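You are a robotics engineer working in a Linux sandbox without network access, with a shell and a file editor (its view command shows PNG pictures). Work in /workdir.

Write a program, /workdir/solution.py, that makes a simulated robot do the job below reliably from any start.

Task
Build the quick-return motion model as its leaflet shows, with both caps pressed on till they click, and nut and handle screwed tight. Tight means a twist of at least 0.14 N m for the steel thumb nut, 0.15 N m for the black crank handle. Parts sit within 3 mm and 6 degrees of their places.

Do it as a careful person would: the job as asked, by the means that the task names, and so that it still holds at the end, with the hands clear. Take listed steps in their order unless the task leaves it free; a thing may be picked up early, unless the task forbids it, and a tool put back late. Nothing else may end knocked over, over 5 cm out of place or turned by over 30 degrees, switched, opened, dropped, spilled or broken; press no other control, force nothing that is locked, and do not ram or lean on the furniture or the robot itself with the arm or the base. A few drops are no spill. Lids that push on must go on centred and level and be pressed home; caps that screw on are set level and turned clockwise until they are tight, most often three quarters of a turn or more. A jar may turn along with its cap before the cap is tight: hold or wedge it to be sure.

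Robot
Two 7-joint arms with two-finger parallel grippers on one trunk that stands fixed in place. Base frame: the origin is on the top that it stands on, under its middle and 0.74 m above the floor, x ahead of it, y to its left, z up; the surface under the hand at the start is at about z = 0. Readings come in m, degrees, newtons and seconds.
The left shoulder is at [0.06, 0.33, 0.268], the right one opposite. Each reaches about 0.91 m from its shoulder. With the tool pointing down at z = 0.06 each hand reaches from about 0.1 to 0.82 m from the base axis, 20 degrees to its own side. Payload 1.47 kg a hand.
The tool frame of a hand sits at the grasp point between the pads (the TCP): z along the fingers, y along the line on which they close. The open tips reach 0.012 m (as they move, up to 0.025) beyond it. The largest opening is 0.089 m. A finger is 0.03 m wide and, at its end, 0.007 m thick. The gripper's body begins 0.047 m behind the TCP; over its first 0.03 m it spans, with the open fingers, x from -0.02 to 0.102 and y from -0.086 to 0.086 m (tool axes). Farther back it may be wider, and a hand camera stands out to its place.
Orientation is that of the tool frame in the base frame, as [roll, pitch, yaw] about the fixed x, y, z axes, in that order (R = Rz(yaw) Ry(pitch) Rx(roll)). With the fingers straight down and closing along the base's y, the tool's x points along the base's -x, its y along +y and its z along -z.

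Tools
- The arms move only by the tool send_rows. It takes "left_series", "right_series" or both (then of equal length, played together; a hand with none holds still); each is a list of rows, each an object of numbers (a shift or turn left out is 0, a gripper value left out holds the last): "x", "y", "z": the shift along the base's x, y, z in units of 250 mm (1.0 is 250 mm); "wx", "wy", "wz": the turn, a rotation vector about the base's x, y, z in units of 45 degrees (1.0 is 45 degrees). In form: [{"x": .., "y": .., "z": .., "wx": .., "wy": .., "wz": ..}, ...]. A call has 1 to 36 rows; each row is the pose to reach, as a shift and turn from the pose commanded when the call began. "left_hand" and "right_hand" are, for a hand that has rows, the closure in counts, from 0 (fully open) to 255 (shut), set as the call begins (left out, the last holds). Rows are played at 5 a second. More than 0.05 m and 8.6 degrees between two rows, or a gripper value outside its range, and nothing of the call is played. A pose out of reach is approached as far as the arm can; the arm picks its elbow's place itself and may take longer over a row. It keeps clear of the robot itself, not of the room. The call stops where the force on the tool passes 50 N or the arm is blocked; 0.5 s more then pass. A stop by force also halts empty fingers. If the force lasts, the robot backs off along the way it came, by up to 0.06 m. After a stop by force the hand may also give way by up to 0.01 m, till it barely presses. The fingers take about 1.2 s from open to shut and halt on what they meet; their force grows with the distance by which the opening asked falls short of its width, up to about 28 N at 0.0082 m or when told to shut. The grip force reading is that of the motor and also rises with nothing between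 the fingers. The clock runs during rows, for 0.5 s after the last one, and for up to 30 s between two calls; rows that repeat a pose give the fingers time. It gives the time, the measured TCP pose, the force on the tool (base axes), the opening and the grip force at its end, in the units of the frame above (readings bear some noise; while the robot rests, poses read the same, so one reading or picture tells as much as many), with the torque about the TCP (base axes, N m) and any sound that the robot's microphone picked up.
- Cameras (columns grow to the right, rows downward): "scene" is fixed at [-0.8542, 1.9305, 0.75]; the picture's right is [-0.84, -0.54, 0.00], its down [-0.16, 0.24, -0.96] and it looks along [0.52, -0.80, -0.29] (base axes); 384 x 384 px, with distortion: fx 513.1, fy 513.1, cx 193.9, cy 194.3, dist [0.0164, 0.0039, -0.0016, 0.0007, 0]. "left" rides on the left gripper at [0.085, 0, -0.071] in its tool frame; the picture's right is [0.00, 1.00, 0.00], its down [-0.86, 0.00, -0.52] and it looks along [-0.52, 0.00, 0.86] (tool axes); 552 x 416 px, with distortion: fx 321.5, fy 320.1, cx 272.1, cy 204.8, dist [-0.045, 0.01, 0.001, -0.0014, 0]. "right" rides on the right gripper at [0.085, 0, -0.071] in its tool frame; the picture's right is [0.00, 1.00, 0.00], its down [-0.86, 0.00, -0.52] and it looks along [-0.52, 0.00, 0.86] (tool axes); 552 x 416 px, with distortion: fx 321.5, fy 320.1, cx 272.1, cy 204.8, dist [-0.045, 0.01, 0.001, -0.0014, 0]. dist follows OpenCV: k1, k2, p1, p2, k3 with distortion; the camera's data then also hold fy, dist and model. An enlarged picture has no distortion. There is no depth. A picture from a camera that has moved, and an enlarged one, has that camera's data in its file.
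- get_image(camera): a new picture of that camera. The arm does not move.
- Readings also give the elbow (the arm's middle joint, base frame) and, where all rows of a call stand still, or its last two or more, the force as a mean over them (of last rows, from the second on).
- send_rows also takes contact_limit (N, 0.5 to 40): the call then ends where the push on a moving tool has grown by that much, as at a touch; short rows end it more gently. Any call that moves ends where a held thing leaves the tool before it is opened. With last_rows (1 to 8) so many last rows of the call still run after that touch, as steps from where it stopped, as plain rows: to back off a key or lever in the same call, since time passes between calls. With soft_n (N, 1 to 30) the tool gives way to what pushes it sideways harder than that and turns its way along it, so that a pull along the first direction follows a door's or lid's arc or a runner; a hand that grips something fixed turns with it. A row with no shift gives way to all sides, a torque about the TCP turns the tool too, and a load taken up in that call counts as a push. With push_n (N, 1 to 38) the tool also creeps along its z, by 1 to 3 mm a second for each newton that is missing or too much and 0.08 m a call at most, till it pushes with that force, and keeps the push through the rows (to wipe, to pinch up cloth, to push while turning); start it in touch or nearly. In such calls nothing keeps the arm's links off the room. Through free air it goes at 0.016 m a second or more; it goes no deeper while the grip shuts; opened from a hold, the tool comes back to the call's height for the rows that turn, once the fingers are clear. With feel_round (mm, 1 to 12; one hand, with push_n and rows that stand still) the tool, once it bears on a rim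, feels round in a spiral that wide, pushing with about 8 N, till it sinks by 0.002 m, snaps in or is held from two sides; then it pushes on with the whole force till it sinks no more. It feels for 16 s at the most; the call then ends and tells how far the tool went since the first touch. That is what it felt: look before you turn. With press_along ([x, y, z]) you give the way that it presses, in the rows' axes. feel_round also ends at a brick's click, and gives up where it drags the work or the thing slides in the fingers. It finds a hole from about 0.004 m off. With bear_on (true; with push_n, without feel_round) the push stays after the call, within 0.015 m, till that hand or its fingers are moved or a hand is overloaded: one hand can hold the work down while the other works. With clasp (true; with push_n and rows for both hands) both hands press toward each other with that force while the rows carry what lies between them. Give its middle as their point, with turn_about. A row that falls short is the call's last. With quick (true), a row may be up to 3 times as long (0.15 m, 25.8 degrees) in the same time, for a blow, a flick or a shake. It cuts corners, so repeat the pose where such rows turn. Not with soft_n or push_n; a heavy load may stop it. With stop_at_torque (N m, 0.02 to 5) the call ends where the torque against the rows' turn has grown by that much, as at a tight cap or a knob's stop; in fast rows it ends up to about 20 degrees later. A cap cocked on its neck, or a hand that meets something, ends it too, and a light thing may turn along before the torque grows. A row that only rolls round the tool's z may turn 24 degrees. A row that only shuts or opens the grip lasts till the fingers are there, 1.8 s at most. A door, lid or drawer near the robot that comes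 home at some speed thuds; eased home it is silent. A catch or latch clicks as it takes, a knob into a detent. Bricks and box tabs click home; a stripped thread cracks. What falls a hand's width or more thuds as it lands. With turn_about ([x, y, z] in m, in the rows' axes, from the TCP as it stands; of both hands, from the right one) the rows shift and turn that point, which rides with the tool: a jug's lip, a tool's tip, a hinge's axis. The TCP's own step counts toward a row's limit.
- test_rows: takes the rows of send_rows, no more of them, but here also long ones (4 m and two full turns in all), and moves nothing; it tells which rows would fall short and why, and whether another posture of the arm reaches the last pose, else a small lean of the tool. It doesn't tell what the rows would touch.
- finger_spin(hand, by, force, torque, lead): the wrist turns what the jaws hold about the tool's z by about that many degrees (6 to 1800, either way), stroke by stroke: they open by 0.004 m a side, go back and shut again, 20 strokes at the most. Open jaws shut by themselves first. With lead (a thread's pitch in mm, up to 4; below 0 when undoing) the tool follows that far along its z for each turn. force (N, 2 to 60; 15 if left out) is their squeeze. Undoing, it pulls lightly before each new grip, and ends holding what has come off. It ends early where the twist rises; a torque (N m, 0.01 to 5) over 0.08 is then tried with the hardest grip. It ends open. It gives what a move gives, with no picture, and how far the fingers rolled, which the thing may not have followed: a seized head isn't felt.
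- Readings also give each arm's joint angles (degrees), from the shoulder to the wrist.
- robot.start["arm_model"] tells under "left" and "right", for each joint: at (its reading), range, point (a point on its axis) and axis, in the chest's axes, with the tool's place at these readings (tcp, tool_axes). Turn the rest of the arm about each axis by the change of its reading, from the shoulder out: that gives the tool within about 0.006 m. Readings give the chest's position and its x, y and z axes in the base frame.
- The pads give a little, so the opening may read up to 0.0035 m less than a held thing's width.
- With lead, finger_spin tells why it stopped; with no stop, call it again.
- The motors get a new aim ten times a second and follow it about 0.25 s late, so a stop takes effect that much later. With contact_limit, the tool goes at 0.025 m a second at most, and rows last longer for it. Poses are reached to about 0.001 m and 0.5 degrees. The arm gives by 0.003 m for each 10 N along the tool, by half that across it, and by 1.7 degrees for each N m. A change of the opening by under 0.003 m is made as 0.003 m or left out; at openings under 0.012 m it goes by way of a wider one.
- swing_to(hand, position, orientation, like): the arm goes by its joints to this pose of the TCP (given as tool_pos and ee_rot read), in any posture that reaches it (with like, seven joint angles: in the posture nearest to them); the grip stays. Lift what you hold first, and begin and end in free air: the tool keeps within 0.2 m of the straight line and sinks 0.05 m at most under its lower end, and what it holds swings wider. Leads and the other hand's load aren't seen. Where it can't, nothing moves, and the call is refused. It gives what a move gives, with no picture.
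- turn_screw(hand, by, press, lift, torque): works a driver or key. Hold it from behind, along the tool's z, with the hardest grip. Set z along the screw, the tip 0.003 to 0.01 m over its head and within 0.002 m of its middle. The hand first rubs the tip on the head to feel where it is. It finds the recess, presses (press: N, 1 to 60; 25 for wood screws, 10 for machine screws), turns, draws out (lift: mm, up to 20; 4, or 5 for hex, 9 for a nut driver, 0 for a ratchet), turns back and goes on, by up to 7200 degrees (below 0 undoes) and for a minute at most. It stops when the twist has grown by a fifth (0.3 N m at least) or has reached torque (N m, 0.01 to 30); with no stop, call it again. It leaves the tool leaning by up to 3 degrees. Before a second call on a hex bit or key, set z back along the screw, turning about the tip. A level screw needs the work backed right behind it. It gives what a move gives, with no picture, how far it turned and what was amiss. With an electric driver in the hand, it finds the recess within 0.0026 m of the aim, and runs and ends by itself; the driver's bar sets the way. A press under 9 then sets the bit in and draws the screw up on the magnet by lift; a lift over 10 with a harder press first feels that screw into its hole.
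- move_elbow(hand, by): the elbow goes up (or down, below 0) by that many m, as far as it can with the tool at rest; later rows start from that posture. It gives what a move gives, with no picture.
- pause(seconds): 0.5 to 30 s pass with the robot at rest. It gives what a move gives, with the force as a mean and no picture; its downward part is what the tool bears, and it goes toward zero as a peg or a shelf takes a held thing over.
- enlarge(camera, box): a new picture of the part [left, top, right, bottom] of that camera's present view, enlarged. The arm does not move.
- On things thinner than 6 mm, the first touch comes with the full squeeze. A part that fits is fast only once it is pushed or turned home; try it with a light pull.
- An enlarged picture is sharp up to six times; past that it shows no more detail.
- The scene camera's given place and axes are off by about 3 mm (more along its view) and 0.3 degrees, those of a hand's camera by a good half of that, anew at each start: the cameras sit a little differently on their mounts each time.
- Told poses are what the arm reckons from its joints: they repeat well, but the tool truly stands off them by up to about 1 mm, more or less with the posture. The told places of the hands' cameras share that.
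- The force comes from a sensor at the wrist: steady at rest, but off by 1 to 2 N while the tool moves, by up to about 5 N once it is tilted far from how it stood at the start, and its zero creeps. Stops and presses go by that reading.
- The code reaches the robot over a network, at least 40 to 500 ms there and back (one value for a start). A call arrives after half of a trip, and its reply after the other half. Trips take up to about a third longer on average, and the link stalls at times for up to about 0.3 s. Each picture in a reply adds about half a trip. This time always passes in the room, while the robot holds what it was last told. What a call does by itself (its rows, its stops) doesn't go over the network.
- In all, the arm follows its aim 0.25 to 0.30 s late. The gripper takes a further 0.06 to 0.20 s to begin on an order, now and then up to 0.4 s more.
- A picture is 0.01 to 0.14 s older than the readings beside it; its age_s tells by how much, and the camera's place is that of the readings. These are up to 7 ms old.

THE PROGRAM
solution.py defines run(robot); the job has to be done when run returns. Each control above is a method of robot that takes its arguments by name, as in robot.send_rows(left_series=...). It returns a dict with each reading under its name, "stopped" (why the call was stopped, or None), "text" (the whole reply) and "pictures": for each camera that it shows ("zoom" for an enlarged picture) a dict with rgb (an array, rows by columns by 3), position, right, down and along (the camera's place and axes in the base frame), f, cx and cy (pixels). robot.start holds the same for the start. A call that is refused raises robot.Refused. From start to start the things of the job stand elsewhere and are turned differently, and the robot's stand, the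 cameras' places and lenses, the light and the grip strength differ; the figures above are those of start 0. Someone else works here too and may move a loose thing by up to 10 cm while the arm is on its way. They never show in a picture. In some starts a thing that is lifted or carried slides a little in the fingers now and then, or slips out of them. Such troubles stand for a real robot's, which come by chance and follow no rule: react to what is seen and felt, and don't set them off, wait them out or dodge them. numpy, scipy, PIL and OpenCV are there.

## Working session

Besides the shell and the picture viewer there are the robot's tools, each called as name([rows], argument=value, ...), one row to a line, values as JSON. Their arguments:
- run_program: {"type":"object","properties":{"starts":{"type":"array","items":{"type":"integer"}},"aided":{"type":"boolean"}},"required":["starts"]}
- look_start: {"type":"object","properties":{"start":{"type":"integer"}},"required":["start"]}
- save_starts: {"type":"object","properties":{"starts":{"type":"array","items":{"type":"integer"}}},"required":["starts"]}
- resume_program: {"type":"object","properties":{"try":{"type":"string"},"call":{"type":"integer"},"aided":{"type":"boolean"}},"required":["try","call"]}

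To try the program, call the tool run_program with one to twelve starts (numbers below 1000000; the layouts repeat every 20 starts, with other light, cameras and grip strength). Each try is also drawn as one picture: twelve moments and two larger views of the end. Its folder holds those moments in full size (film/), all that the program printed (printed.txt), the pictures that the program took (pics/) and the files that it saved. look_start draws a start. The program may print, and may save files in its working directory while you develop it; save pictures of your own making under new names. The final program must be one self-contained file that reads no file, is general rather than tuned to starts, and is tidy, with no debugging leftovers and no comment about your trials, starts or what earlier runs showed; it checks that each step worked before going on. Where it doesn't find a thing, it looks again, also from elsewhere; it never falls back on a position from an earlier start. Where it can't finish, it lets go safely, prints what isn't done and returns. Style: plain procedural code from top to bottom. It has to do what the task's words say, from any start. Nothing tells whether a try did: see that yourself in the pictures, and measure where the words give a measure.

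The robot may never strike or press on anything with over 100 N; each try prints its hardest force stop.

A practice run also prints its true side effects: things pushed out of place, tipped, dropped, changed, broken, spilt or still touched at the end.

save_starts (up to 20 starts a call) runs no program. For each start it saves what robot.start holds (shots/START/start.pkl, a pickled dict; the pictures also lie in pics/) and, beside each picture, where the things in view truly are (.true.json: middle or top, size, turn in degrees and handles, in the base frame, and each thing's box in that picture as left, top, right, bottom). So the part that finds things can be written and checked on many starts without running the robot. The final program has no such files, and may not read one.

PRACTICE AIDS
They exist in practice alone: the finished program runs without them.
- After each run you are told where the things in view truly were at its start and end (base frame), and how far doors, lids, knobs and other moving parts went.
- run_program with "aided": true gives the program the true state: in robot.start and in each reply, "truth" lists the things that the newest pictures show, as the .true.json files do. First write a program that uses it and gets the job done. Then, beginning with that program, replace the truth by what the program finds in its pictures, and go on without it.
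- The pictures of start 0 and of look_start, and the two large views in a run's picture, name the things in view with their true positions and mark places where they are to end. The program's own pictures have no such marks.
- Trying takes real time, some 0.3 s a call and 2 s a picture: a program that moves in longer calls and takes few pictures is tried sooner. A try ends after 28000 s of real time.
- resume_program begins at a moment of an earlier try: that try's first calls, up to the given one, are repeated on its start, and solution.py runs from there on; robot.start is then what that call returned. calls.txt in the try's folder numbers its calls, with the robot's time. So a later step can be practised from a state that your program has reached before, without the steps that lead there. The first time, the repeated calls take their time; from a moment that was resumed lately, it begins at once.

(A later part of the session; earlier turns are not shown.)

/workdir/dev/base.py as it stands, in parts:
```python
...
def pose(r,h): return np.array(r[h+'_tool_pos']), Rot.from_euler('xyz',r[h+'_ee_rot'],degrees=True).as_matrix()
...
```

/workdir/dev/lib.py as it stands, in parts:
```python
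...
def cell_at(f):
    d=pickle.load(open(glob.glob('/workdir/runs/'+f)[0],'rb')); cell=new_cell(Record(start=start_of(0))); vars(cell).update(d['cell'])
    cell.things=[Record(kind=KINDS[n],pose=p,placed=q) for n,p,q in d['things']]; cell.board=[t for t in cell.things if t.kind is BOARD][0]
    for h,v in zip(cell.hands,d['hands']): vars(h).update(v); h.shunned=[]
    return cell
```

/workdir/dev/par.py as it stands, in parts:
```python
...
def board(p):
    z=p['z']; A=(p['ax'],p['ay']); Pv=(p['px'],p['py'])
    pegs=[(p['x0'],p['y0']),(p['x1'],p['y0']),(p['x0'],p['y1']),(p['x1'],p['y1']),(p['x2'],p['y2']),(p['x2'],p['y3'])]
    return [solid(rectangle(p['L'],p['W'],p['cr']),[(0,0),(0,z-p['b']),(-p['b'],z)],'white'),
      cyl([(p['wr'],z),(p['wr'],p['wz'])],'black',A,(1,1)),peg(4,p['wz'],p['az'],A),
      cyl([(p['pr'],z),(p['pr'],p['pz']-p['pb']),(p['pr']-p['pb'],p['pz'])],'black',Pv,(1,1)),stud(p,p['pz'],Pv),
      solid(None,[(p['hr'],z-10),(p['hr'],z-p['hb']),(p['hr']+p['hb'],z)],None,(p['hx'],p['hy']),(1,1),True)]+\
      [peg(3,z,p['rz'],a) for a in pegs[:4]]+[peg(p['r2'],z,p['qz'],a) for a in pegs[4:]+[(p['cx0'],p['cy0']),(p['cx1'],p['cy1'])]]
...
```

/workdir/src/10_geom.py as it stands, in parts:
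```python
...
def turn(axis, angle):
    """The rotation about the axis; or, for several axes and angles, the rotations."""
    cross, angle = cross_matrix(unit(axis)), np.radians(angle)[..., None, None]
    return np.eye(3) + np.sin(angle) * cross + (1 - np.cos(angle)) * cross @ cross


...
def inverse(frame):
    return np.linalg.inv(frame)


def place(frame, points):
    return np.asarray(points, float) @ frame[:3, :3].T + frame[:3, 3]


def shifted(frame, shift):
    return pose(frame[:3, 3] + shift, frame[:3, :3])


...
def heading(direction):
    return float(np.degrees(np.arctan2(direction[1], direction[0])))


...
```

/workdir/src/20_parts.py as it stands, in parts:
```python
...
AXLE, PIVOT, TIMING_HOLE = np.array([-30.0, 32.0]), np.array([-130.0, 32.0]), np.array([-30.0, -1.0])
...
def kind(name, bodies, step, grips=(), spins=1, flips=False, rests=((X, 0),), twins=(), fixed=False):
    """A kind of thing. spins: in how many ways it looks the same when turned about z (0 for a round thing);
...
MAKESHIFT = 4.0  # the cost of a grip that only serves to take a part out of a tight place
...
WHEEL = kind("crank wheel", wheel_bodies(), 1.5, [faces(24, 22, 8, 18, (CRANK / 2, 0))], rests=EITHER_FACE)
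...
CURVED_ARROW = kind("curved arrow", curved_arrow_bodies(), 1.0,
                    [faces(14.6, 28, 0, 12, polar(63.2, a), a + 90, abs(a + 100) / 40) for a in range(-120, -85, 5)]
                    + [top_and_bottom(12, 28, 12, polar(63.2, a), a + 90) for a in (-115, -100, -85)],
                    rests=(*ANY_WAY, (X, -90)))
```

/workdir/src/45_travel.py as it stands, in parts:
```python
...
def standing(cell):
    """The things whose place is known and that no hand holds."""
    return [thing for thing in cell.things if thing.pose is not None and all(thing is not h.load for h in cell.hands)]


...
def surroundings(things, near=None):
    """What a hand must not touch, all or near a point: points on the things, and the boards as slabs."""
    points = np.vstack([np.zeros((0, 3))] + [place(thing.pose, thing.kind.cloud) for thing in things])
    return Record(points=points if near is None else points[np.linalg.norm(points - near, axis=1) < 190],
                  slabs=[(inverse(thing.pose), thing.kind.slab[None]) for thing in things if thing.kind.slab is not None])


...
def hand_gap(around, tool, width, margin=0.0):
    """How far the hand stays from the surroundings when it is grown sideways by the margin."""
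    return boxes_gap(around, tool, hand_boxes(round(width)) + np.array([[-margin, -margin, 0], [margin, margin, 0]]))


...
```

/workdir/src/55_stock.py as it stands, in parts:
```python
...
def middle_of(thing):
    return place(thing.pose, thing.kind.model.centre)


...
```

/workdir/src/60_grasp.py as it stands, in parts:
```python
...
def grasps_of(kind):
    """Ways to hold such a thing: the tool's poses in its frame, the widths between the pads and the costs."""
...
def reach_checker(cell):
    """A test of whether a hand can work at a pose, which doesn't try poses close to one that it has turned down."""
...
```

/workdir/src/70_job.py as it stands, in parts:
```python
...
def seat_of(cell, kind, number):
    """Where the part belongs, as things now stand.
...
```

```bash
cd /workdir; cat src/40_arm*; grep -n "CURVED_ARROW\|def curved" src/20_parts.py; 
```

```text
# ---------------------------------------------------------------- the arms and the room

OPEN, APART = 88.9, 24.0
LENS = np.array([85.0, 0.0, -70.5])
SIGHT = unit([-0.517, 0.0, 0.856])
MOUNT = pose(LENS, np.c_[Y, np.cross(SIGHT, Y), SIGHT])
MAST = np.array([[(-110, -50, -9), (50, 50, 52)], [(-110, -38, 52), (38, 38, 91)], [(-110, -22, 91), (69, 22, 105)],
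                 [(-220, -25, 105), (12, 25, 900)]], float)
MAST_BAR = np.array(list(itertools.product((17, 30, 43, 56, 69), range(-22, 23, 11), (91, 105))), float)
CORNERS = np.array(list(itertools.product((False, True), repeat=3)))


class Slip(Exception):
    """A part has left the fingers unasked."""


def pointing_down(yaw, lean=0.0):
    """Tool axes with the camera on the side given by yaw; a positive lean turns the camera's view downward."""
    return turn(Z, yaw) @ turn(Y, -lean) @ np.diag([1.0, -1.0, -1.0])


def finger_tip(width):
    """How far the finger tips reach beyond the tool point at this opening."""
    return np.sqrt(55.0 ** 2 - (width / 2 - 9) ** 2) - 29.5


@functools.cache
def hand_boxes(width):
    """The hand as boxes (low corner, high corner) in the tool's frame; the first two are the pads."""
    tip, gap = finger_tip(width), width / 2
    finger = [[(-15.5, gap, tip - 40), (15.5, gap + 7, tip)],
              [(-8, gap + 7, tip - 42), (8, gap + 14, tip - 9)],
              [(-14, gap, tip - 55), (14, gap + 22, tip - 39)],
              [(-7, 30, -88), (7, 54 + 0.38 * width, tip - 52)]]
    boxes = [np.sort(np.array(box, float) * (1, side, 1), axis=0) for box in finger for side in (1, -1)]
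    return np.array(boxes + [[(-25, -52, -80), (25, 52, -46)], [(-38, -52, -175), (38, 52, -80)],
                             [(-56, -17, -119), (-28, 17, -81)], [(76, -13, -99), (112, 13, -63)],
                             [(30, -6, -124), (80, 6, -86)]])


def box_corners(boxes):
    return np.where(CORNERS, boxes[..., 1:, :], boxes[..., :1, :])


def box_gaps(boxes, points):
    """The distance from each point to the nearest box; negative inside one."""
    beyond = np.maximum(boxes[:, None, 0] - points, points - boxes[:, None, 1])
    return (np.linalg.norm(np.maximum(beyond, 0), axis=2) + np.minimum(beyond.max(2), 0)).min(0)


def new_hand(name, start):
    chain, chest = start["arm_model"][name], np.array(start["chest position"]) * 1000
    return Record(name=name, zero=np.array(chain["at"]), limits=np.array(chain["range"]), axes=unit(chain["axis"]),
                  points=np.array(chain["point"]) * 1000 + chest, outward=1 if name == "left" else -1,
                  home=pose(np.array(chain["tcp"]) * 1000 + chest,
                            Rotation.from_matrix(np.transpose(chain["tool_axes"])).as_matrix()),
                  focal=start["pictures"][name]["f"],
                  centre=(start["pictures"][name]["cx"], start["pictures"][name]["cy"]), load=None, tint=np.ones(3),
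                  mount=MOUNT, calibration=0.0, bearing=False, shunned=[], fumbles=0)


def other_hand(cell, hand):
    return cell.hands[hand is cell.hands[0]]


def release(hand):
    """Counts the held part as left where it is."""
    if hand.load is not None:
        hand.load.pose, hand.load = hand.tool @ hand.in_hand, None


def take_readings(cell, reply):
    for hand in cell.hands:
        hand.tool = pose(np.array(reply[hand.name + "_tool_pos"]) * 1000,
                         Rotation.from_euler("xyz", reply[hand.name + "_ee_rot"], degrees=True).as_matrix())
        hand.joints = np.array(reply[hand.name + "_joint angles"])
        hand.width = reply[hand.name + "_gripper_width"] * 1000
        hand.force = np.array(reply[hand.name + "_contact_force"])
        hand.moment = np.array(reply[hand.name + "_moment"])
    cell.heard += str(reply.get("heard", ""))
    for hand in cell.hands:
        if hand.load is not None and abs(hand.width - hand.squeezed) > 4:
            thing = hand.load
            release(hand)
            raise Slip(thing)
    return reply


def arm_chain(hand, joints):
    """The tool's pose, and a point on and the direction of each joint's axis."""
    links = np.tile(np.eye(4), (7, 1, 1))
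    links[:, :3, :3] = turn(hand.axes, joints - hand.zero)
    links[:, :3, 3] = hand.points - np.einsum("kij,kj->ki", links[:, :3, :3], hand.points)
    links = np.array(list(itertools.accumulate(links, np.matmul)))
    return (links[-1] @ hand.home, np.einsum("kij,kj->ki", links[:, :3, :3], hand.points) + links[:, :3, 3],
            np.einsum("kij,kj->ki", links[:, :3, :3], hand.axes))


def rough_posture(hand, goal, twist=0.0, over=False):
    """A first guess at the joint angles, with the upper arm twisted as given and the wrist turned over or not."""
    bearing = -hand.outward * heading(place(goal, (0, 0, -247)) - hand.points[0])
    roll = bearing + hand.outward * heading(goal[:3, 0] - goal[:3, 2] * goal[2, 0])
    return np.array([bearing - 0.8 * twist, 0, twist, *((160, 150, -30, roll + 180) if over else (110, 0, 70, roll))])


def posture(hand, goal, near, slack=6.0):
    """Joint angles near the given ones that reach the goal, slack within their limits, or None."""
    joints, moving = np.array(near, float), [0, 1, 3, 4, 5, 6]
    for _ in range(16):
        tool, points, axes = arm_chain(hand, joints)
        miss = np.append(goal[:3, 3] - tool[:3, 3], 300 * cv2.Rodrigues(goal[:3, :3] @ tool[:3, :3].T)[0])
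        if np.linalg.norm(miss) < 0.3:
            joints = (joints + 180) % 360 - 180
            room = np.minimum(joints - hand.limits[:, 0], hand.limits[:, 1] - joints)
            return joints if room.min() > slack else None
        effect = np.vstack([np.einsum("kij,kj->ik", cross_matrix(axes), tool[:3, 3] - points), 300 * axes.T])[:, moving]
        step = np.degrees(np.linalg.solve(effect.T @ effect + 60 * np.eye(6), effect.T @ miss))
        joints[moving] += step / max(1, np.abs(step).max() / 25)
    return None


def arm_balls(hand, joints):
    """Centres and radii of balls that fill the arm from the shoulder to the gripper, and the tool's pose."""
    tool, points, _ = arm_chain(hand, joints)
    spine = np.array([points[1], points[2], points[3], points[4], points[6], place(tool, (0, 0, -110))])
    centres, index, _ = spread(spine[:-1], spine[1:], 40)
    return centres, np.array([85.0, 80.0, 80.0, 60.0, 52.0])[index], tool


def hand_points(hand, tool, width):
    """Corners of the hand and points of what it holds."""
    points = box_corners(hand_boxes(round(width))).reshape(-1, 3)
    if hand.load is not None:
        points = np.vstack([points, place(hand.in_hand, hand.load.kind.cloud[::25])])
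    return place(tool, points)


def room_gap(cell, hand, joints, width):
    """How far the arm stays from the table and the things on it, the walls, the shelf, the mast and the robot itself."""
    centres, radii, tool = arm_balls(hand, joints)
    extras = hand_points(hand, tool, width)
    points, sizes = np.vstack([centres, extras]), np.r_[radii, np.zeros(len(extras))]
    walls = np.array([[(735, -2e3, -9), (2e3, 2e3, 2e3)], [(-2e3, -2e3, -9), (2e3, cell.wall, 2e3)],
                      [(490, -2e3, 640), (2e3, 2e3, 2e3)]])
    leaflet = np.array([[(0, -cell.leaflet_reach, 0), (150, cell.leaflet_reach, 300)]])
    gaps = np.min([box_gaps(walls, points), box_gaps(MAST, place(inverse(cell.mast), points)),
                   box_gaps(leaflet, place(inverse(cell.leaflet @ pose(axes=turn(Y, LEAFLET_LEAN))), points)),
                   np.linalg.norm(points - other_hand(cell, hand).points[0], axis=1) - 112], axis=0)
    feet = np.array([arm.points[0] * (1, 1, 0) + (0, 0, z) for arm in cell.hands for z in range(20, 280, 40)])
    own = np.linalg.norm(points[len(centres) - 4:, None] - feet, axis=2).min(1) - 52 - sizes[len(centres) - 4:]
    shoulder = np.linalg.norm(centres[-4:] - hand.points[0], axis=1) - 160
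    bar = box_gaps(hand_boxes(round(width)), place(inverse(tool) @ cell.mast, MAST_BAR))
    low = centres[:, 2] - radii < 75
    things = [(box_gaps(thing.kind.model.bounds[None], place(inverse(thing.pose), centres[low])) - radii[low]).min()
              for thing in (standing(cell) if low.any() else ())]
    return min((gaps - sizes).min(), own.min(), shoulder.min(), bar.min(), (centres[:, 2] - radii).min() - 20, *things)


def arms_gap(hand, joints, other, other_joints):
    """How far the two arms beyond their shoulders, and what they hold, stay from each other."""
    balls = []
    for arm, angles in ((hand, joints), (other, other_joints)):
        centres, radii, tool = arm_balls(arm, angles)
        extras = hand_points(arm, tool, arm.width)[::3]
        balls.append((np.vstack([centres[3:], extras]), np.r_[np.minimum(radii[3:], 60), np.full(len(extras), 12.0)]))
    (mine, my_radii), (theirs, their_radii) = balls
    return (np.linalg.norm(mine[:, None] - theirs, axis=2) - my_radii[:, None] - their_radii).min()


def is_close(hand, goal):
    return bool(np.linalg.norm((goal - hand.tool)[:3, 3]) < 160 and turn_size(goal[:3, :3] @ hand.tool[:3, :3].T) < 25)


def reach(cell, hand, goal, width, margin=6.0, spare=0.0, stops=()):
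    """Joint angles for the goal that keep the margin from the room and let the wrist turn by spare, or None.

    The same posture has to serve at the stops nearby: rows of (tool pose, opening).
    Where the work is cramped against the arm's own base, the wrist may turn over.
    """
    def has_room(joints, opening, apart=APART / 2 + 2):
        return (joints is not None and room_gap(cell, hand, joints, opening) > margin
                and not (other.bearing and arms_gap(hand, joints, other, other.joints) < apart))

    other, span = other_hand(cell, hand), np.linalg.norm(place(goal, (0, 0, -247)) - hand.points[0])
    if span > 720:
        return None
    wrists = (False, True) if cell.cramped and span < 260 else (False,)
    guesses = [rough_posture(hand, goal, twist, over) for over in wrists for twist in (0, 35, -35, 70, -70)]
    for guess in [hand.joints] * is_close(hand, goal) + guesses:
        joints = posture(hand, goal, guess)
        if joints is None or abs(joints[6]) > 171 - spare or any(np.abs(joints - bad).max() < 8 for bad in hand.shunned):
            continue
        if has_room(joints, width, APART) and all(has_room(posture(hand, stop, joints), opening) for stop, opening in stops):
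            return joints
    return None


def rows_along(poses, origin):
    """Poses as rows of send_rows: shifts and turns from the origin."""
    rows = []
    for frame in poses:
        shift = (frame[:3, 3] - origin[:3, 3]) / 250
        rotation = Rotation.from_matrix(frame[:3, :3] @ origin[:3, :3].T).as_rotvec(degrees=True) / 45
        rows.append(dict(zip(("x", "y", "z", "wx", "wy", "wz"), map(float, np.r_[shift, rotation]))))
    return rows


def between(first, last, share):
    rotation = Rotation.from_matrix(last[:3, :3] @ first[:3, :3].T).as_rotvec()
    return pose(first[:3, 3] + share * (last[:3, 3] - first[:3, 3]),
                Rotation.from_rotvec(share * rotation).as_matrix() @ first[:3, :3])


def move(cell, hand, goal, step=30.0, width=None, rest=0, **options):
    """Moves the tool in a straight line, step mm a row; the fingers go to the width as it starts."""
    origin = hand.tool
    count = max(np.linalg.norm(goal[:3, 3] - origin[:3, 3]) / step, turn_size(goal[:3, :3] @ origin[:3, :3].T) / min(step, 7))
    count = int(np.clip(np.ceil(count), 1, 36 - rest))
    rows = rows_along([between(origin, goal, (i + 1) / count) for i in range(count)] + [goal] * rest, origin)
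    if width is not None:
        options[hand.name + "_hand"] = int(np.clip(round(255 * (1 - width / OPEN)), 0, 255))
    return take_readings(cell, cell.robot.send_rows(**{hand.name + "_series": rows}, **options))


def set_fingers(cell, hand, width):
    return move(cell, hand, hand.tool, width=width)


def swing(cell, hand, goal, joints):
    angles = Rotation.from_matrix(goal[:3, :3]).as_euler("xyz", degrees=True)
    return take_readings(cell, cell.robot.swing_to(hand=hand.name, position=(goal[:3, 3] / 1000).tolist(),
                                                   orientation=angles.tolist(), like=joints.tolist()))
54:def curved_arrow_bodies():
139:CURVED_ARROW = kind("curved arrow", curved_arrow_bodies(), 1.0,
```

```bash
cd /workdir; cat > dev/q40.py <<'E'
exec(open('/workdir/dev/lib.py').read())
cell=cell_at('051_start131/c0709.pkl')
thing=[t for t in cell.things if t.kind is CURVED_ARROW][0]
seat=seat_of(cell,CURVED_ARROW,0)
print('board',cell.board.pose[:3,3],heading(cell.board.pose[:3,0]),'seat centre',place(seat.pose,CURVED_ARROW.model.centre))
print('thing',middle_of(thing),heading(thing.pose[:3,0]))
for t in cell.things: print(t.kind.name,t.placed,None if t.pose is None else (place(inverse(cell.board.pose),t.pose[:3,3]),round(heading((inverse(cell.board.pose)@t.pose)[:3,0]),1)))
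others=[o for o in standing(cell) if o is not thing]
around=surroundings(others,seat.pose[:3,3])
frames,widths,costs=grasps_of(CURVED_ARROW)
pitch=np.degrees(np.arccos(np.clip(-frames[:,2,2],-1,1)))
idx=np.flatnonzero((pitch<seat.lean)&(costs<MAKESHIFT))
print(len(idx))
rows=[]
for i in idx:
    tool=seat.pose@frames[i]
    g=[hand_gap(around,shifted(tool,r*Z),widths[i]+seat.release,0.3) for r in (0,2,4,6)]
    rows.append((i,g))
ok=[(i,g) for i,g in rows if g[2]>0.7]
print('room',len(ok))
for i,g in ok[:400]:
    tool=seat.pose@frames[i]
    r=[reach_checker(cell)(h,tool,widths[i]+4,seat) for h in cell.hands]
    print(i,frames[i][:3,3],round(heading(frames[i][:3,0])),round(heading(tool[:3,0])),round(pitch[i]),round(costs[i],2),np.array(g),r)
E
python3 dev/q40.py 2>&1 | cut -c1-200 | head -120
```

```text
board [301.65 -84.63   0.56] -92.42973070097132 seat centre [278.3  -51.18  22.6 ]
thing [ 322.68 -408.56   14.98] 54.62689490309347
crank wheel True (array([-29.59,  29.51,  19.15]), 90.1)
slotted arm True (array([-130.67,   33.02,   37.26]), 12.3)
ram True (array([83.75,  1.07, 15.21]), 89.4)
double arrow True (array([136.02, -35.99,  16.01]), 90.0)
curved arrow False (array([289.86, -11.63,   8.96]), 147.1)
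timing pin True (array([-30.59,  -1.25,   7.99]), -0.0)
slide block True (array([-30.09,  53.77,  37.  ]), 12.5)
guide rail True (array([ 64.25, -35.67,  15.99]), 90.1)
guide rail True (array([103.45, -35.52,  16.  ]), 89.8)
link True (array([76.56, 40.54, 45.9 ]), 101.5)
crank handle True (array([-28.64,  52.18,  46.99]), 0.0)
push cap True (array([69.69, 76.74, 52.  ]), 0.0)
push cap True (array([83.65,  0.96, 52.  ]), 0.0)
thumb nut True (array([-130.01,   31.43,   44.99]), 0.0)
motion board False (array([0., 0., 0.]), 0.0)
parts board False (array([353.58,  24.73,  -0.31]), -172.7)
wooden rest False (array([438.81, -26.88,   7.73]), 7.3)
wooden rest False (array([444.64, -72.51,   7.71]), 7.3)
parts board False (array([-325.81,   14.95,   -0.78]), -172.6)
pin holder False (array([-234.35,   25.05,    7.29]), 7.4)
wooden rest False (array([-421.78,   76.46,    7.18]), 7.4)
wooden rest False (array([-402.56,  -72.3 ,    7.13]), 7.4)
3248
room 0
```

```bash
cd /workdir; cat src/20_parts.py; grep -n "def surroundings" -A40 src/45_travel.py | head -80
```

```text
# ---------------------------------------------------------------- the kit

BOARD_TOP, TRAY_TOP = 16.0, 8.0
AXLE, PIVOT, TIMING_HOLE = np.array([-30.0, 32.0]), np.array([-130.0, 32.0]), np.array([-30.0, -1.0])
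CRANK, ARM_LENGTH, LINK_LENGTH = 22.0, 205.0, 75.0
RAM_TRACK, RAIL_TRACKS, RAIL_MIDDLE, ARROW_PLACE = 84.0, (64.5, 103.5), -36.0, (136.0, -36.0)
WHEEL_LEVEL, ARM_LEVEL, LINK_LEVEL = 19.0, 37.0, 46.0


def stud(bottom, shoulder, top, at):
    return solid(None, [(4, bottom), (4, shoulder - 0.5), (3.5, shoulder), (3, shoulder + 0.01), (3, top - 1), (2, top)],
                 "steel", at, (1, 1))


def polar(radius, angle, centre=(0, 0)):
    return arc(centre, radius, angle, angle, 1)[0]


def board_bodies():
    rail_pegs = [(x, RAIL_MIDDLE + y) for x in RAIL_TRACKS for y in (-48, 48)]
    arrow_pegs = [np.add(ARROW_PLACE, (0, y)) for y in (-22, 22)] + [polar(64, a, AXLE) for a in (-125, -80)]
    return [solid(rectangle(316, 212, 4), [(0, 0), (0, BOARD_TOP - 0.6), (-0.6, BOARD_TOP)], "white"),
            solid(None, [(12, BOARD_TOP), (12, WHEEL_LEVEL)], "black", AXLE, (1, 1)), peg(4, WHEEL_LEVEL, 35, AXLE),
            solid(None, [(13, BOARD_TOP), (13, ARM_LEVEL - 0.3), (12.7, ARM_LEVEL)], "black", PIVOT, (1, 1)),
            stud(ARM_LEVEL, 46, 56, PIVOT),
            solid(None, [(3.15, 6), (3.15, BOARD_TOP - 0.3), (3.45, BOARD_TOP)], None, TIMING_HOLE, (1, 1), True),
            *[peg(3, BOARD_TOP, 28, at) for at in rail_pegs], *[peg(2.5, BOARD_TOP, 25, at) for at in arrow_pegs]]


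def wheel_bodies():
    return [solid(None, bevelled(0, 8, 0.4, 44), "blue"),
            solid(rectangle(46, 24, 12), [(0, 8), (0, 17.7), (-0.3, 18)], "blue", (CRANK / 2, 0), (1, 1)),
            stud(18, 28, 38, (CRANK, 0)), bore(4.25, 0, 18), bore(3.25, 0, 8, (-33, 0))]


def arm_bodies():
    half = np.vstack([arc((ARM_LENGTH, 0), 10, 0, 90, 7), arc((134, 9.5), 8, 3.6, 90, 6),
                      arc((66, 9.5), 8, 90, 176.4, 6), arc((0, 0), 10, 90, 180, 7)])
    return [solid(np.vstack([half, half[-2:0:-1] * (1, -1)]), bevelled(0, 8, 0.4), "yellow"),
            peg(3, 8, 23, (ARM_LENGTH, 0)), bore(4.25, 0, 8, bevel=0.4),
            solid(rectangle(68.4, 20.8), bevelled(0, 8, -0.4), None, (100.2, 0), hole=True)]


def block_bodies():
    lower = [(-1.1, 0), (-0.85, 0.25), (-0.85, 1.15), (-0.5, 1.16), (0, 1.65)]
    return [solid(rectangle(20, 20), lower + [(grow, 10 - z) for grow, z in lower[::-1]], "brass"), bore(4.28, 0, 10)]


def double_arrow_bodies():
    half = np.array([(54, 0), (32, 14), (32, 6.5), (-32, 6.5), (-32, 14)])
    return [solid(np.vstack([half, -half]), bevelled(0, 12, 0.3), "red"), *[bore(2.8, 0, 12, (x, 0)) for x in (-22, 22)]]


def curved_arrow_bodies():
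    outline = np.vstack([arc((0, 0), 70.5, -135, -68.7, 16), polar(78.2, -68.7), polar(66.3, -47.3), polar(49.8, -68.7),
                         arc((0, 0), 57.5, -68.7, -135, 16)])
    return [solid(outline, bevelled(0, 12, 0.3), "red"), *[bore(2.8, 0, 12, polar(64, a)) for a in (-125, -80)]]


def faces(width, length, bottom, top, at=(0, 0), angle=0.0, cost=0.0, roll=0.0):
    """Two opposite faces that the fingers can take; they run along the x axis of the frame."""
    spots = np.meshgrid(np.linspace(-length / 2, length / 2, 7), [0], np.linspace(-0.45, 0.45, 9) * (top - bottom))
    return Record(frame=pose((*at, (bottom + top) / 2), turn(Z, angle) @ turn(X, roll)), width=width, length=length,
                  cost=cost, spots=np.reshape(spots, (3, -1)).T)


def round_faces(radius, bottom, top):
    return [faces(2 * radius, 0, bottom, top, angle=angle) for angle in range(0, 180, 15)]


def top_and_bottom(height, length, breadth, at=(0, 0), angle=0.0):
    """The top and the bottom of a part as faces to take it by when it lies on its side."""
    return faces(height, length, (height - breadth) / 2, (height + breadth) / 2, at, angle, roll=90)


def kind(name, bodies, step, grips=(), spins=1, flips=False, rests=((X, 0),), twins=(), fixed=False):
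    """A kind of thing. spins: in how many ways it looks the same when turned about z (0 for a round thing);
    flips: it is the same upside down; rests: the turns that lay it on a side on which it can rest;
    twins: the turns, with shifts along x, after which it has nearly the same outline."""
    model = shape(bodies, step)
    turns = [turn(Z, 360 / (spins or 24) * i) for i in range(spins or 24)]
    turns += [turn(X, 180) @ rotation for rotation in turns if flips]
    points = np.vstack([model.edge[model.crease], model.skin])
    slab = np.array([model.bounds[0], (*model.bounds[1, :2], bodies[0].profile[-1, 1])]) if model.radius > 150 else None
    if slab is not None:
        points = points[(points[:, 2] > slab[1, 2] + 0.1) | (np.arange(len(points)) < model.crease.sum())]
    cloud = points[np.unique(np.floor(points / 1.6), axis=0, return_index=True)[1]]
    return Record(name=name, model=model, grips=grips, spins=spins, flips=flips, fixed=fixed, slab=slab, cloud=cloud,
                  rests=[turn(*rest) for rest in rests], grasps=None,
                  twins=[shifted(turned_about(np.eye(4), model.centre, turn(axis, angle)), x * X) for axis, angle, x in twins],
                  alike=[turned_about(np.eye(4), model.centre * flips, rotation) for rotation in turns])


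MAKESHIFT = 4.0  # the cost of a grip that only serves to take a part out of a tight place
FACE_OR_SIDE, EITHER_FACE, ANY_WAY = ((X, 0), (X, 90)), ((X, 0), (X, 180)), ((X, 0), (X, 90), (X, 180))
BOARD = kind("motion board", board_bodies(), 1.5, fixed=True)
TRAY = kind("parts board", [solid(rectangle(260, 320), [(0, 0), (0, TRAY_TOP - 0.8), (-0.8, TRAY_TOP)], "sky")], 3.0, spins=2, fixed=True)
REST = kind("wooden rest", [solid(rectangle(28, 8), [(0, 0), (0, 10)], "wood")], 1.0, spins=2, fixed=True)
HOLDER = kind("pin holder", [solid(None, [(8, 0), (8, 19)], "wood"), bore(3.5, 0, 19)], 1.0, spins=0, fixed=True)
TRAY_FITTINGS = ([(HOLDER, (92, -1.7)), (REST, (-87.3, 73.3)), (REST, (-87.3, -76.7))],
                 [(REST, (78, -62)), (REST, (78, -108))])
LEAFLET_WIDTH, LEAFLET_LEAN = 420.0, 27.0
WHEEL = kind("crank wheel", wheel_bodies(), 1.5, [faces(24, 22, 8, 18, (CRANK / 2, 0))], rests=EITHER_FACE)
PIN = kind("timing pin", [solid(None, [(8, 19), (8, 34), (7, 35)], "orange"),
                          solid(None, [(1.8, 0), (3, 1.2), (3, 19)], "steel", ends=(-1, -1))],
           0.7, round_faces(8, 19, 34), spins=0, rests=ANY_WAY)
ARM = kind("slotted arm", arm_bodies(), 1.5,
           [faces(35, 28, 0, 8, (x, 0), cost=cost) for x, cost in ((100, 0), (84, 0.1), (116, 0.2))]
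           + [faces(20, 28, 0, 8, (x, 0), cost=cost) for x, cost in ((38, 0.6), (162, 0.9))],
           rests=EITHER_FACE, twins=[(Z, 180, 0), (Z, 180, 4.6), (Z, 180, -4.6), (Z, 0, 4.6), (Z, 0, -4.6)])
BLOCK = kind("slide block", block_bodies(), 0.7, [faces(20, 19, 1.5, 8.5, angle=a) for a in (0, 90)] + [top_and_bottom(10, 18, 18)],
             spins=4, flips=True, rests=FACE_OR_SIDE)
RAIL = kind("guide rail", [solid(rectangle(128, 12, 1), bevelled(0, 14, 0.5), "steel"),
                           *[bore(3.2, 0, 14, (x, 0), 0.5) for x in (-48, 48)]],
            1.0, [faces(12, 28, 0, 14, (x, 0), cost=abs(x) / 40) for x in (0, -18, 18, -36, 36)]
            + [top_and_bottom(14, 28, 12, (x, 0)) for x in (-48, 0, 48)],
            spins=2, flips=True, rests=FACE_OR_SIDE, twins=[(X, 90, 0)])
RAM = kind("ram", [solid(rectangle(44, 26), [(-0.3, 0), (0, 0.3), (0, 29.2), (-0.8, 30)], "green"), peg(3, 30, 44)],
           1.0, [faces(26, 28, 14, 29), faces(44, 25, 14, 29, angle=90, cost=0.3)], spins=2,
           rests=((X, 0), (X, 90), (Y, 90)))
LINK = kind("link", [solid(rectangle(93, 18, 9), bevelled(0, 6, 0.4), "black"),
                     *[bore(3.3, 0, 6, (x, 0), 0.4) for x in (-LINK_LENGTH / 2, LINK_LENGTH / 2)]],
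            1.0, [faces(18, 28, 0, 6, (x, 0), cost=abs(x) / 20) for x in (0, -4, 4, -14, 14)]
            + [faces(18, 10, 0, 6, (x, 0), cost=MAKESHIFT) for x in (-34, 34)], spins=2, flips=True)
CAP = kind("push cap", [solid(None, [(7.5, 0), (8, 0.5), (8, 11.5), (6.5, 13)], "white"),
                        solid(None, [(3.7, 0), (3.1, 0.6), (3.1, 9)], None, ends=(-1, -1), hole=True)],
           0.7, round_faces(8, 0.5, 11.5) + [top_and_bottom(13, 12, 12)], spins=0, rests=ANY_WAY, twins=[(X, 180, 0)])
NUT = kind("thumb nut", [solid(None, bevelled(3, 13, 0.3, 10.7), "steel"),
                         solid(None, [(7, 0), (7.5, 0.5), (7.5, 3)], "steel", ends=(-1, -1)), bore(3.3, 0, 13, bevel=0.7)],
           0.7, round_faces(10.7, 3, 13) + [top_and_bottom(13, 13, 13)], spins=0, rests=ANY_WAY, twins=[(X, 180, 0)])
HANDLE = kind("crank handle", [solid(None, [(12.6, 0), (12.9, 0.3), (12.9, 10.8), (12.4, 11.1), (12.4, 19), (9.4, 22)],
                                     "black"),
                               solid(None, [(3.9, 0), (3.3, 0.6), (3.3, 12)], None, ends=(-1, -1), hole=True)],
              0.7, round_faces(12.9, 0.5, 19) + [top_and_bottom(22, 17, 17)], spins=0, rests=ANY_WAY, twins=[(X, 180, 0)])
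DOUBLE_ARROW = kind("double arrow", double_arrow_bodies(), 1.0,
                    [faces(13, 28, 0, 12, (x, 0), cost=abs(x) / 30) for x in (0, -8, 8, -14, 14)]
                    + [faces(13, 10, 0, 12, (x, 0), cost=1.5) for x in (-21, -17, 17, 21)]
                    + [top_and_bottom(12, 28, 13, (x, 0)) for x in (0, -18, 18)], spins=2, flips=True, rests=FACE_OR_SIDE)
CURVED_ARROW = kind("curved arrow", curved_arrow_bodies(), 1.0,
                    [faces(14.6, 28, 0, 12, polar(63.2, a), a + 90, abs(a + 100) / 40) for a in range(-120, -85, 5)]
                    + [top_and_bottom(12, 28, 12, polar(63.2, a), a + 90) for a in (-115, -100, -85)],
                    rests=(*ANY_WAY, (X, -90)))


17:def surroundings(things, near=None):
18-    """What a hand must not touch, all or near a point: points on the things, and the boards as slabs."""
19-    points = np.vstack([np.zeros((0, 3))] + [place(thing.pose, thing.kind.cloud) for thing in things])
20-    return Record(points=points if near is None else points[np.linalg.norm(points - near, axis=1) < 190],
21-                  slabs=[(inverse(thing.pose), thing.kind.slab[None]) for thing in things if thing.kind.slab is not None])
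22-
23-
24-def boxes_gap(around, frame, boxes):
25-    """How far boxes in the frame stay from the table and the surroundings; 10 stands for more."""
26-    corners = place(frame, box_corners(boxes).reshape(-1, 3))
27-    gap = min([10.0, corners[:, 2].min()] + [box_gaps(slab, place(back, corners)).min() for back, slab in around.slabs])
28-    points = place(inverse(frame), around.points[around.points[:, 2] > corners[:, 2].min() - gap])
29-    for group in (boxes[:6], boxes[6:]):
30-        if gap > 0 and len(group):
31-            near = points[((points > group[:, 0].min(0) - gap) & (points < group[:, 1].max(0) + gap)).all(1)]
32-            gap = min(gap, box_gaps(group, near).min(initial=gap))
33-    return gap
34-
35-
36-def hand_gap(around, tool, width, margin=0.0):
37-    """How far the hand stays from the surroundings when it is grown sideways by the margin."""
38-    return boxes_gap(around, tool, hand_boxes(round(width)) + np.array([[-margin, -margin, 0], [margin, margin, 0]]))
39-
40-
41-def is_free(around, hand, tool, margin):
42-    """Whether the hand and what it holds keep the margin from the surroundings."""
43-    if hand.load is not None:
44-        frame, kind = tool @ hand.in_hand, hand.load.kind
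45-        lowest = place(frame, kind.cloud[::10])[:, 2].min()
46-        points = place(inverse(frame), around.points[around.points[:, 2] > lowest - margin])
47-        if lowest < BOARD_TOP + margin or inside(kind.model.bodies, points, 2.9).any():
48-            return False
49-    return hand_gap(around, tool, hand.width) > margin
50-
51-
52-def steps_between(first, last):
53-    count = 2 + int(np.abs((last - first) * (1, 1, 1, 1, 0.5, 0.5, 0.5)).max() / 3)
54-    return np.linspace(first, last, count + 1)[1:]
55-
56-
57-def way_is_clear(cell, hand, around, first, last):
```

```bash
cd /workdir; cat > dev/q41.py <<'E'
exec(open('/workdir/dev/lib.py').read())
import os
for f in sorted(glob.glob('/workdir/runs/051_start131/c*.pkl'))[:22]:
    cell=cell_at('051_start131/'+os.path.basename(f))
    w=[t for t in cell.things if t.kind is WHEEL][0]
    if w.placed: print(os.path.basename(f),sum(t.placed for t in cell.things),cell.board.pose[:3,3],place(inverse(cell.board.pose),w.pose[:3,3]),round(heading((inverse(cell.board.pose)@w.pose)[:3,0]),1))
print()
# final wheel offsets in all recent runs
for d in sorted(glob.glob('/workdir/runs/05[01]_*')+glob.glob('/workdir/runs/04[5-9]_*')):
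    fs=sorted(glob.glob(d+'/c*.pkl'))
    if not fs: continue
    try: cell=cell_at(os.path.relpath(fs[-1],'/workdir/runs'))
    except Exception as e: continue
    w=[t for t in cell.things if t.kind is WHEEL][0]
    if w.placed: print(os.path.basename(d),place(inverse(cell.board.pose),w.pose[:3,3])-(*AXLE,19),round(heading((inverse(cell.board.pose)@w.pose)[:3,0]),1))
cell=cell_at('051_start131/c0709.pkl')
thing=[t for t in cell.things if t.kind is CURVED_ARROW][0]
seat=seat_of(cell,CURVED_ARROW,0)
w=[t for t in cell.things if t.kind is WHEEL][0]
frames,widths,costs=grasps_of(CURVED_ARROW)
pitch=np.degrees(np.arccos(np.clip(-frames[:,2,2],-1,1)))
idx=np.flatnonzero((pitch<seat.lean)&(costs<MAKESHIFT))
for dy in (0,-0.5,-1,-1.5,-2,-2.5):
    w.pose=cell.board.pose@pose((-30,32+dy,19),turn(Z,90))
    around=surroundings([o for o in standing(cell) if o is not thing],seat.pose[:3,3])
    g=np.array([[hand_gap(around,shifted(seat.pose@frames[i],r*Z),widths[i]+seat.release,0.3) for r in (0,2,4,6,7)] for i in idx[::3]])
    print(dy,(g>0.7).sum(0),g.max(0))
E
python3 dev/q41.py 2>&1 | cut -c1-200 | head -120
```

```text
c0105.pkl 1 [302.33 -85.13   0.23] [-30.    31.9   18.99] 90.0
c0137.pkl 2 [302.4  -85.13   0.14] [-29.87  32.25  19.02] 90.1
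c0181.pkl 3 [302.64 -84.99   0.13] [-29.65  32.15  18.79] 89.2
c0232.pkl 4 [302.83 -85.74   0.27] [-30.15  31.88  19.09] 89.1
c0289.pkl 5 [301.51 -83.61  -0.1 ] [-30.15  31.88  19.09] 89.1
c0324.pkl 6 [302.12 -82.94   0.33] [-30.15  31.88  19.09] 89.1
c0397.pkl 7 [302.83 -84.74   0.24] [-30.15  31.88  19.09] 89.1
c0485.pkl 8 [301.96 -83.     0.14] [-30.15  31.88  19.09] 89.1
c0538.pkl 9 [302.12 -85.07  -0.24] [-30.15  31.88  19.09] 89.1
c0573.pkl 10 [304.99 -84.27  -0.25] [-30.15  31.88  19.09] 89.1
c0604.pkl 11 [304.86 -84.2   -0.17] [-29.59  29.51  19.15] 90.1
c0672.pkl 12 [302.77 -84.94   0.13] [-29.59  29.51  19.15] 90.1
c0709.pkl 13 [301.65 -84.63   0.56] [-29.59  29.51  19.15] 90.1

045_start83 [ 0.13 -0.45 -0.06] 91.0
046_start100 [-0.3  -0.21 -0.15] 91.2
046_start102 [ 0.12 -0.36 -0.13] 89.9
046_start103 [ 0.51 -0.07  0.09] 89.8
046_start104 [-0.49 -0.69 -0.83] 90.6
046_start105 [-0.01  0.04  0.09] 90.3
046_start106 [-0.27 -0.07  0.31] 90.0
046_start109 [-0.3  -0.23  0.06] 90.8
046_start110 [-0.   -0.18 -0.08] 90.0
047_start106 [-0.27 -0.07  0.31] 90.0
048_start101 [ 0.13  0.15 -0.24] 90.2
048_start108 [-0.02 -0.28  0.04] 90.6
048_start111 [-0.02  0.15 -0.02] 90.1
048_start112 [0.38 0.12 0.39] 90.2
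048_start113 [-0.57 -0.41 -0.29] 91.3
048_start114 [-0.43 -0.26  0.46] 90.3
048_start116 [-0.44 -0.33  0.06] 91.4
048_start119 [ 0.1 -0.1  0.1] 89.5
049_start101 [ 0.13  0.15 -0.24] 90.2
050_start107 [-0.1  -0.63 -0.15] 89.9
050_start115 [ 0.07 -0.13  0.17] 90.0
050_start117 [-0.06  0.15 -0.32] 91.2
050_start118 [-0.07 -0.07 -0.08] 90.5
050_start121 [-0.55 -0.44  0.55] 91.1
050_start122 [-0.03  0.06  0.25] 90.5
050_start126 [-0.21 -0.32 -0.44] 88.9
050_start132 [ 0.05 -0.29  0.16] 89.5
051_start120 [-0.05  0.06 -0.38] 90.6
051_start124 [ 0.17  1.58 -0.73] 90.0
051_start125 [-0.32 -0.22 -0.11] 91.0
051_start128 [ 0.4  -0.21 -0.11] 91.1
051_start129 [0.11 0.54 0.32] 91.0
051_start130 [-0.38  0.16  0.03] 90.3
051_start131 [ 0.41 -2.49  0.15] 90.1
051_start134 [-0.36  0.09 -0.35] 91.5
0 [ 53 120 190 247 271] [2.4  2.4  2.47 3.38 4.09]
-0.5 [ 53 120 190 247 271] [1.97 1.97 2.02 3.07 3.81]
-1 [ 53 120 190 247 271] [1.53 1.54 1.58 2.77 3.55]
-1.5 [ 53 120 190 247 271] [1.1  1.1  1.17 2.48 3.34]
-2 [ 0  0  3 42 84] [0.67 0.67 0.77 2.25 3.16]
-2.5 [ 0  0  0 17 34] [0.23 0.24 0.44 2.08 3.04]
```

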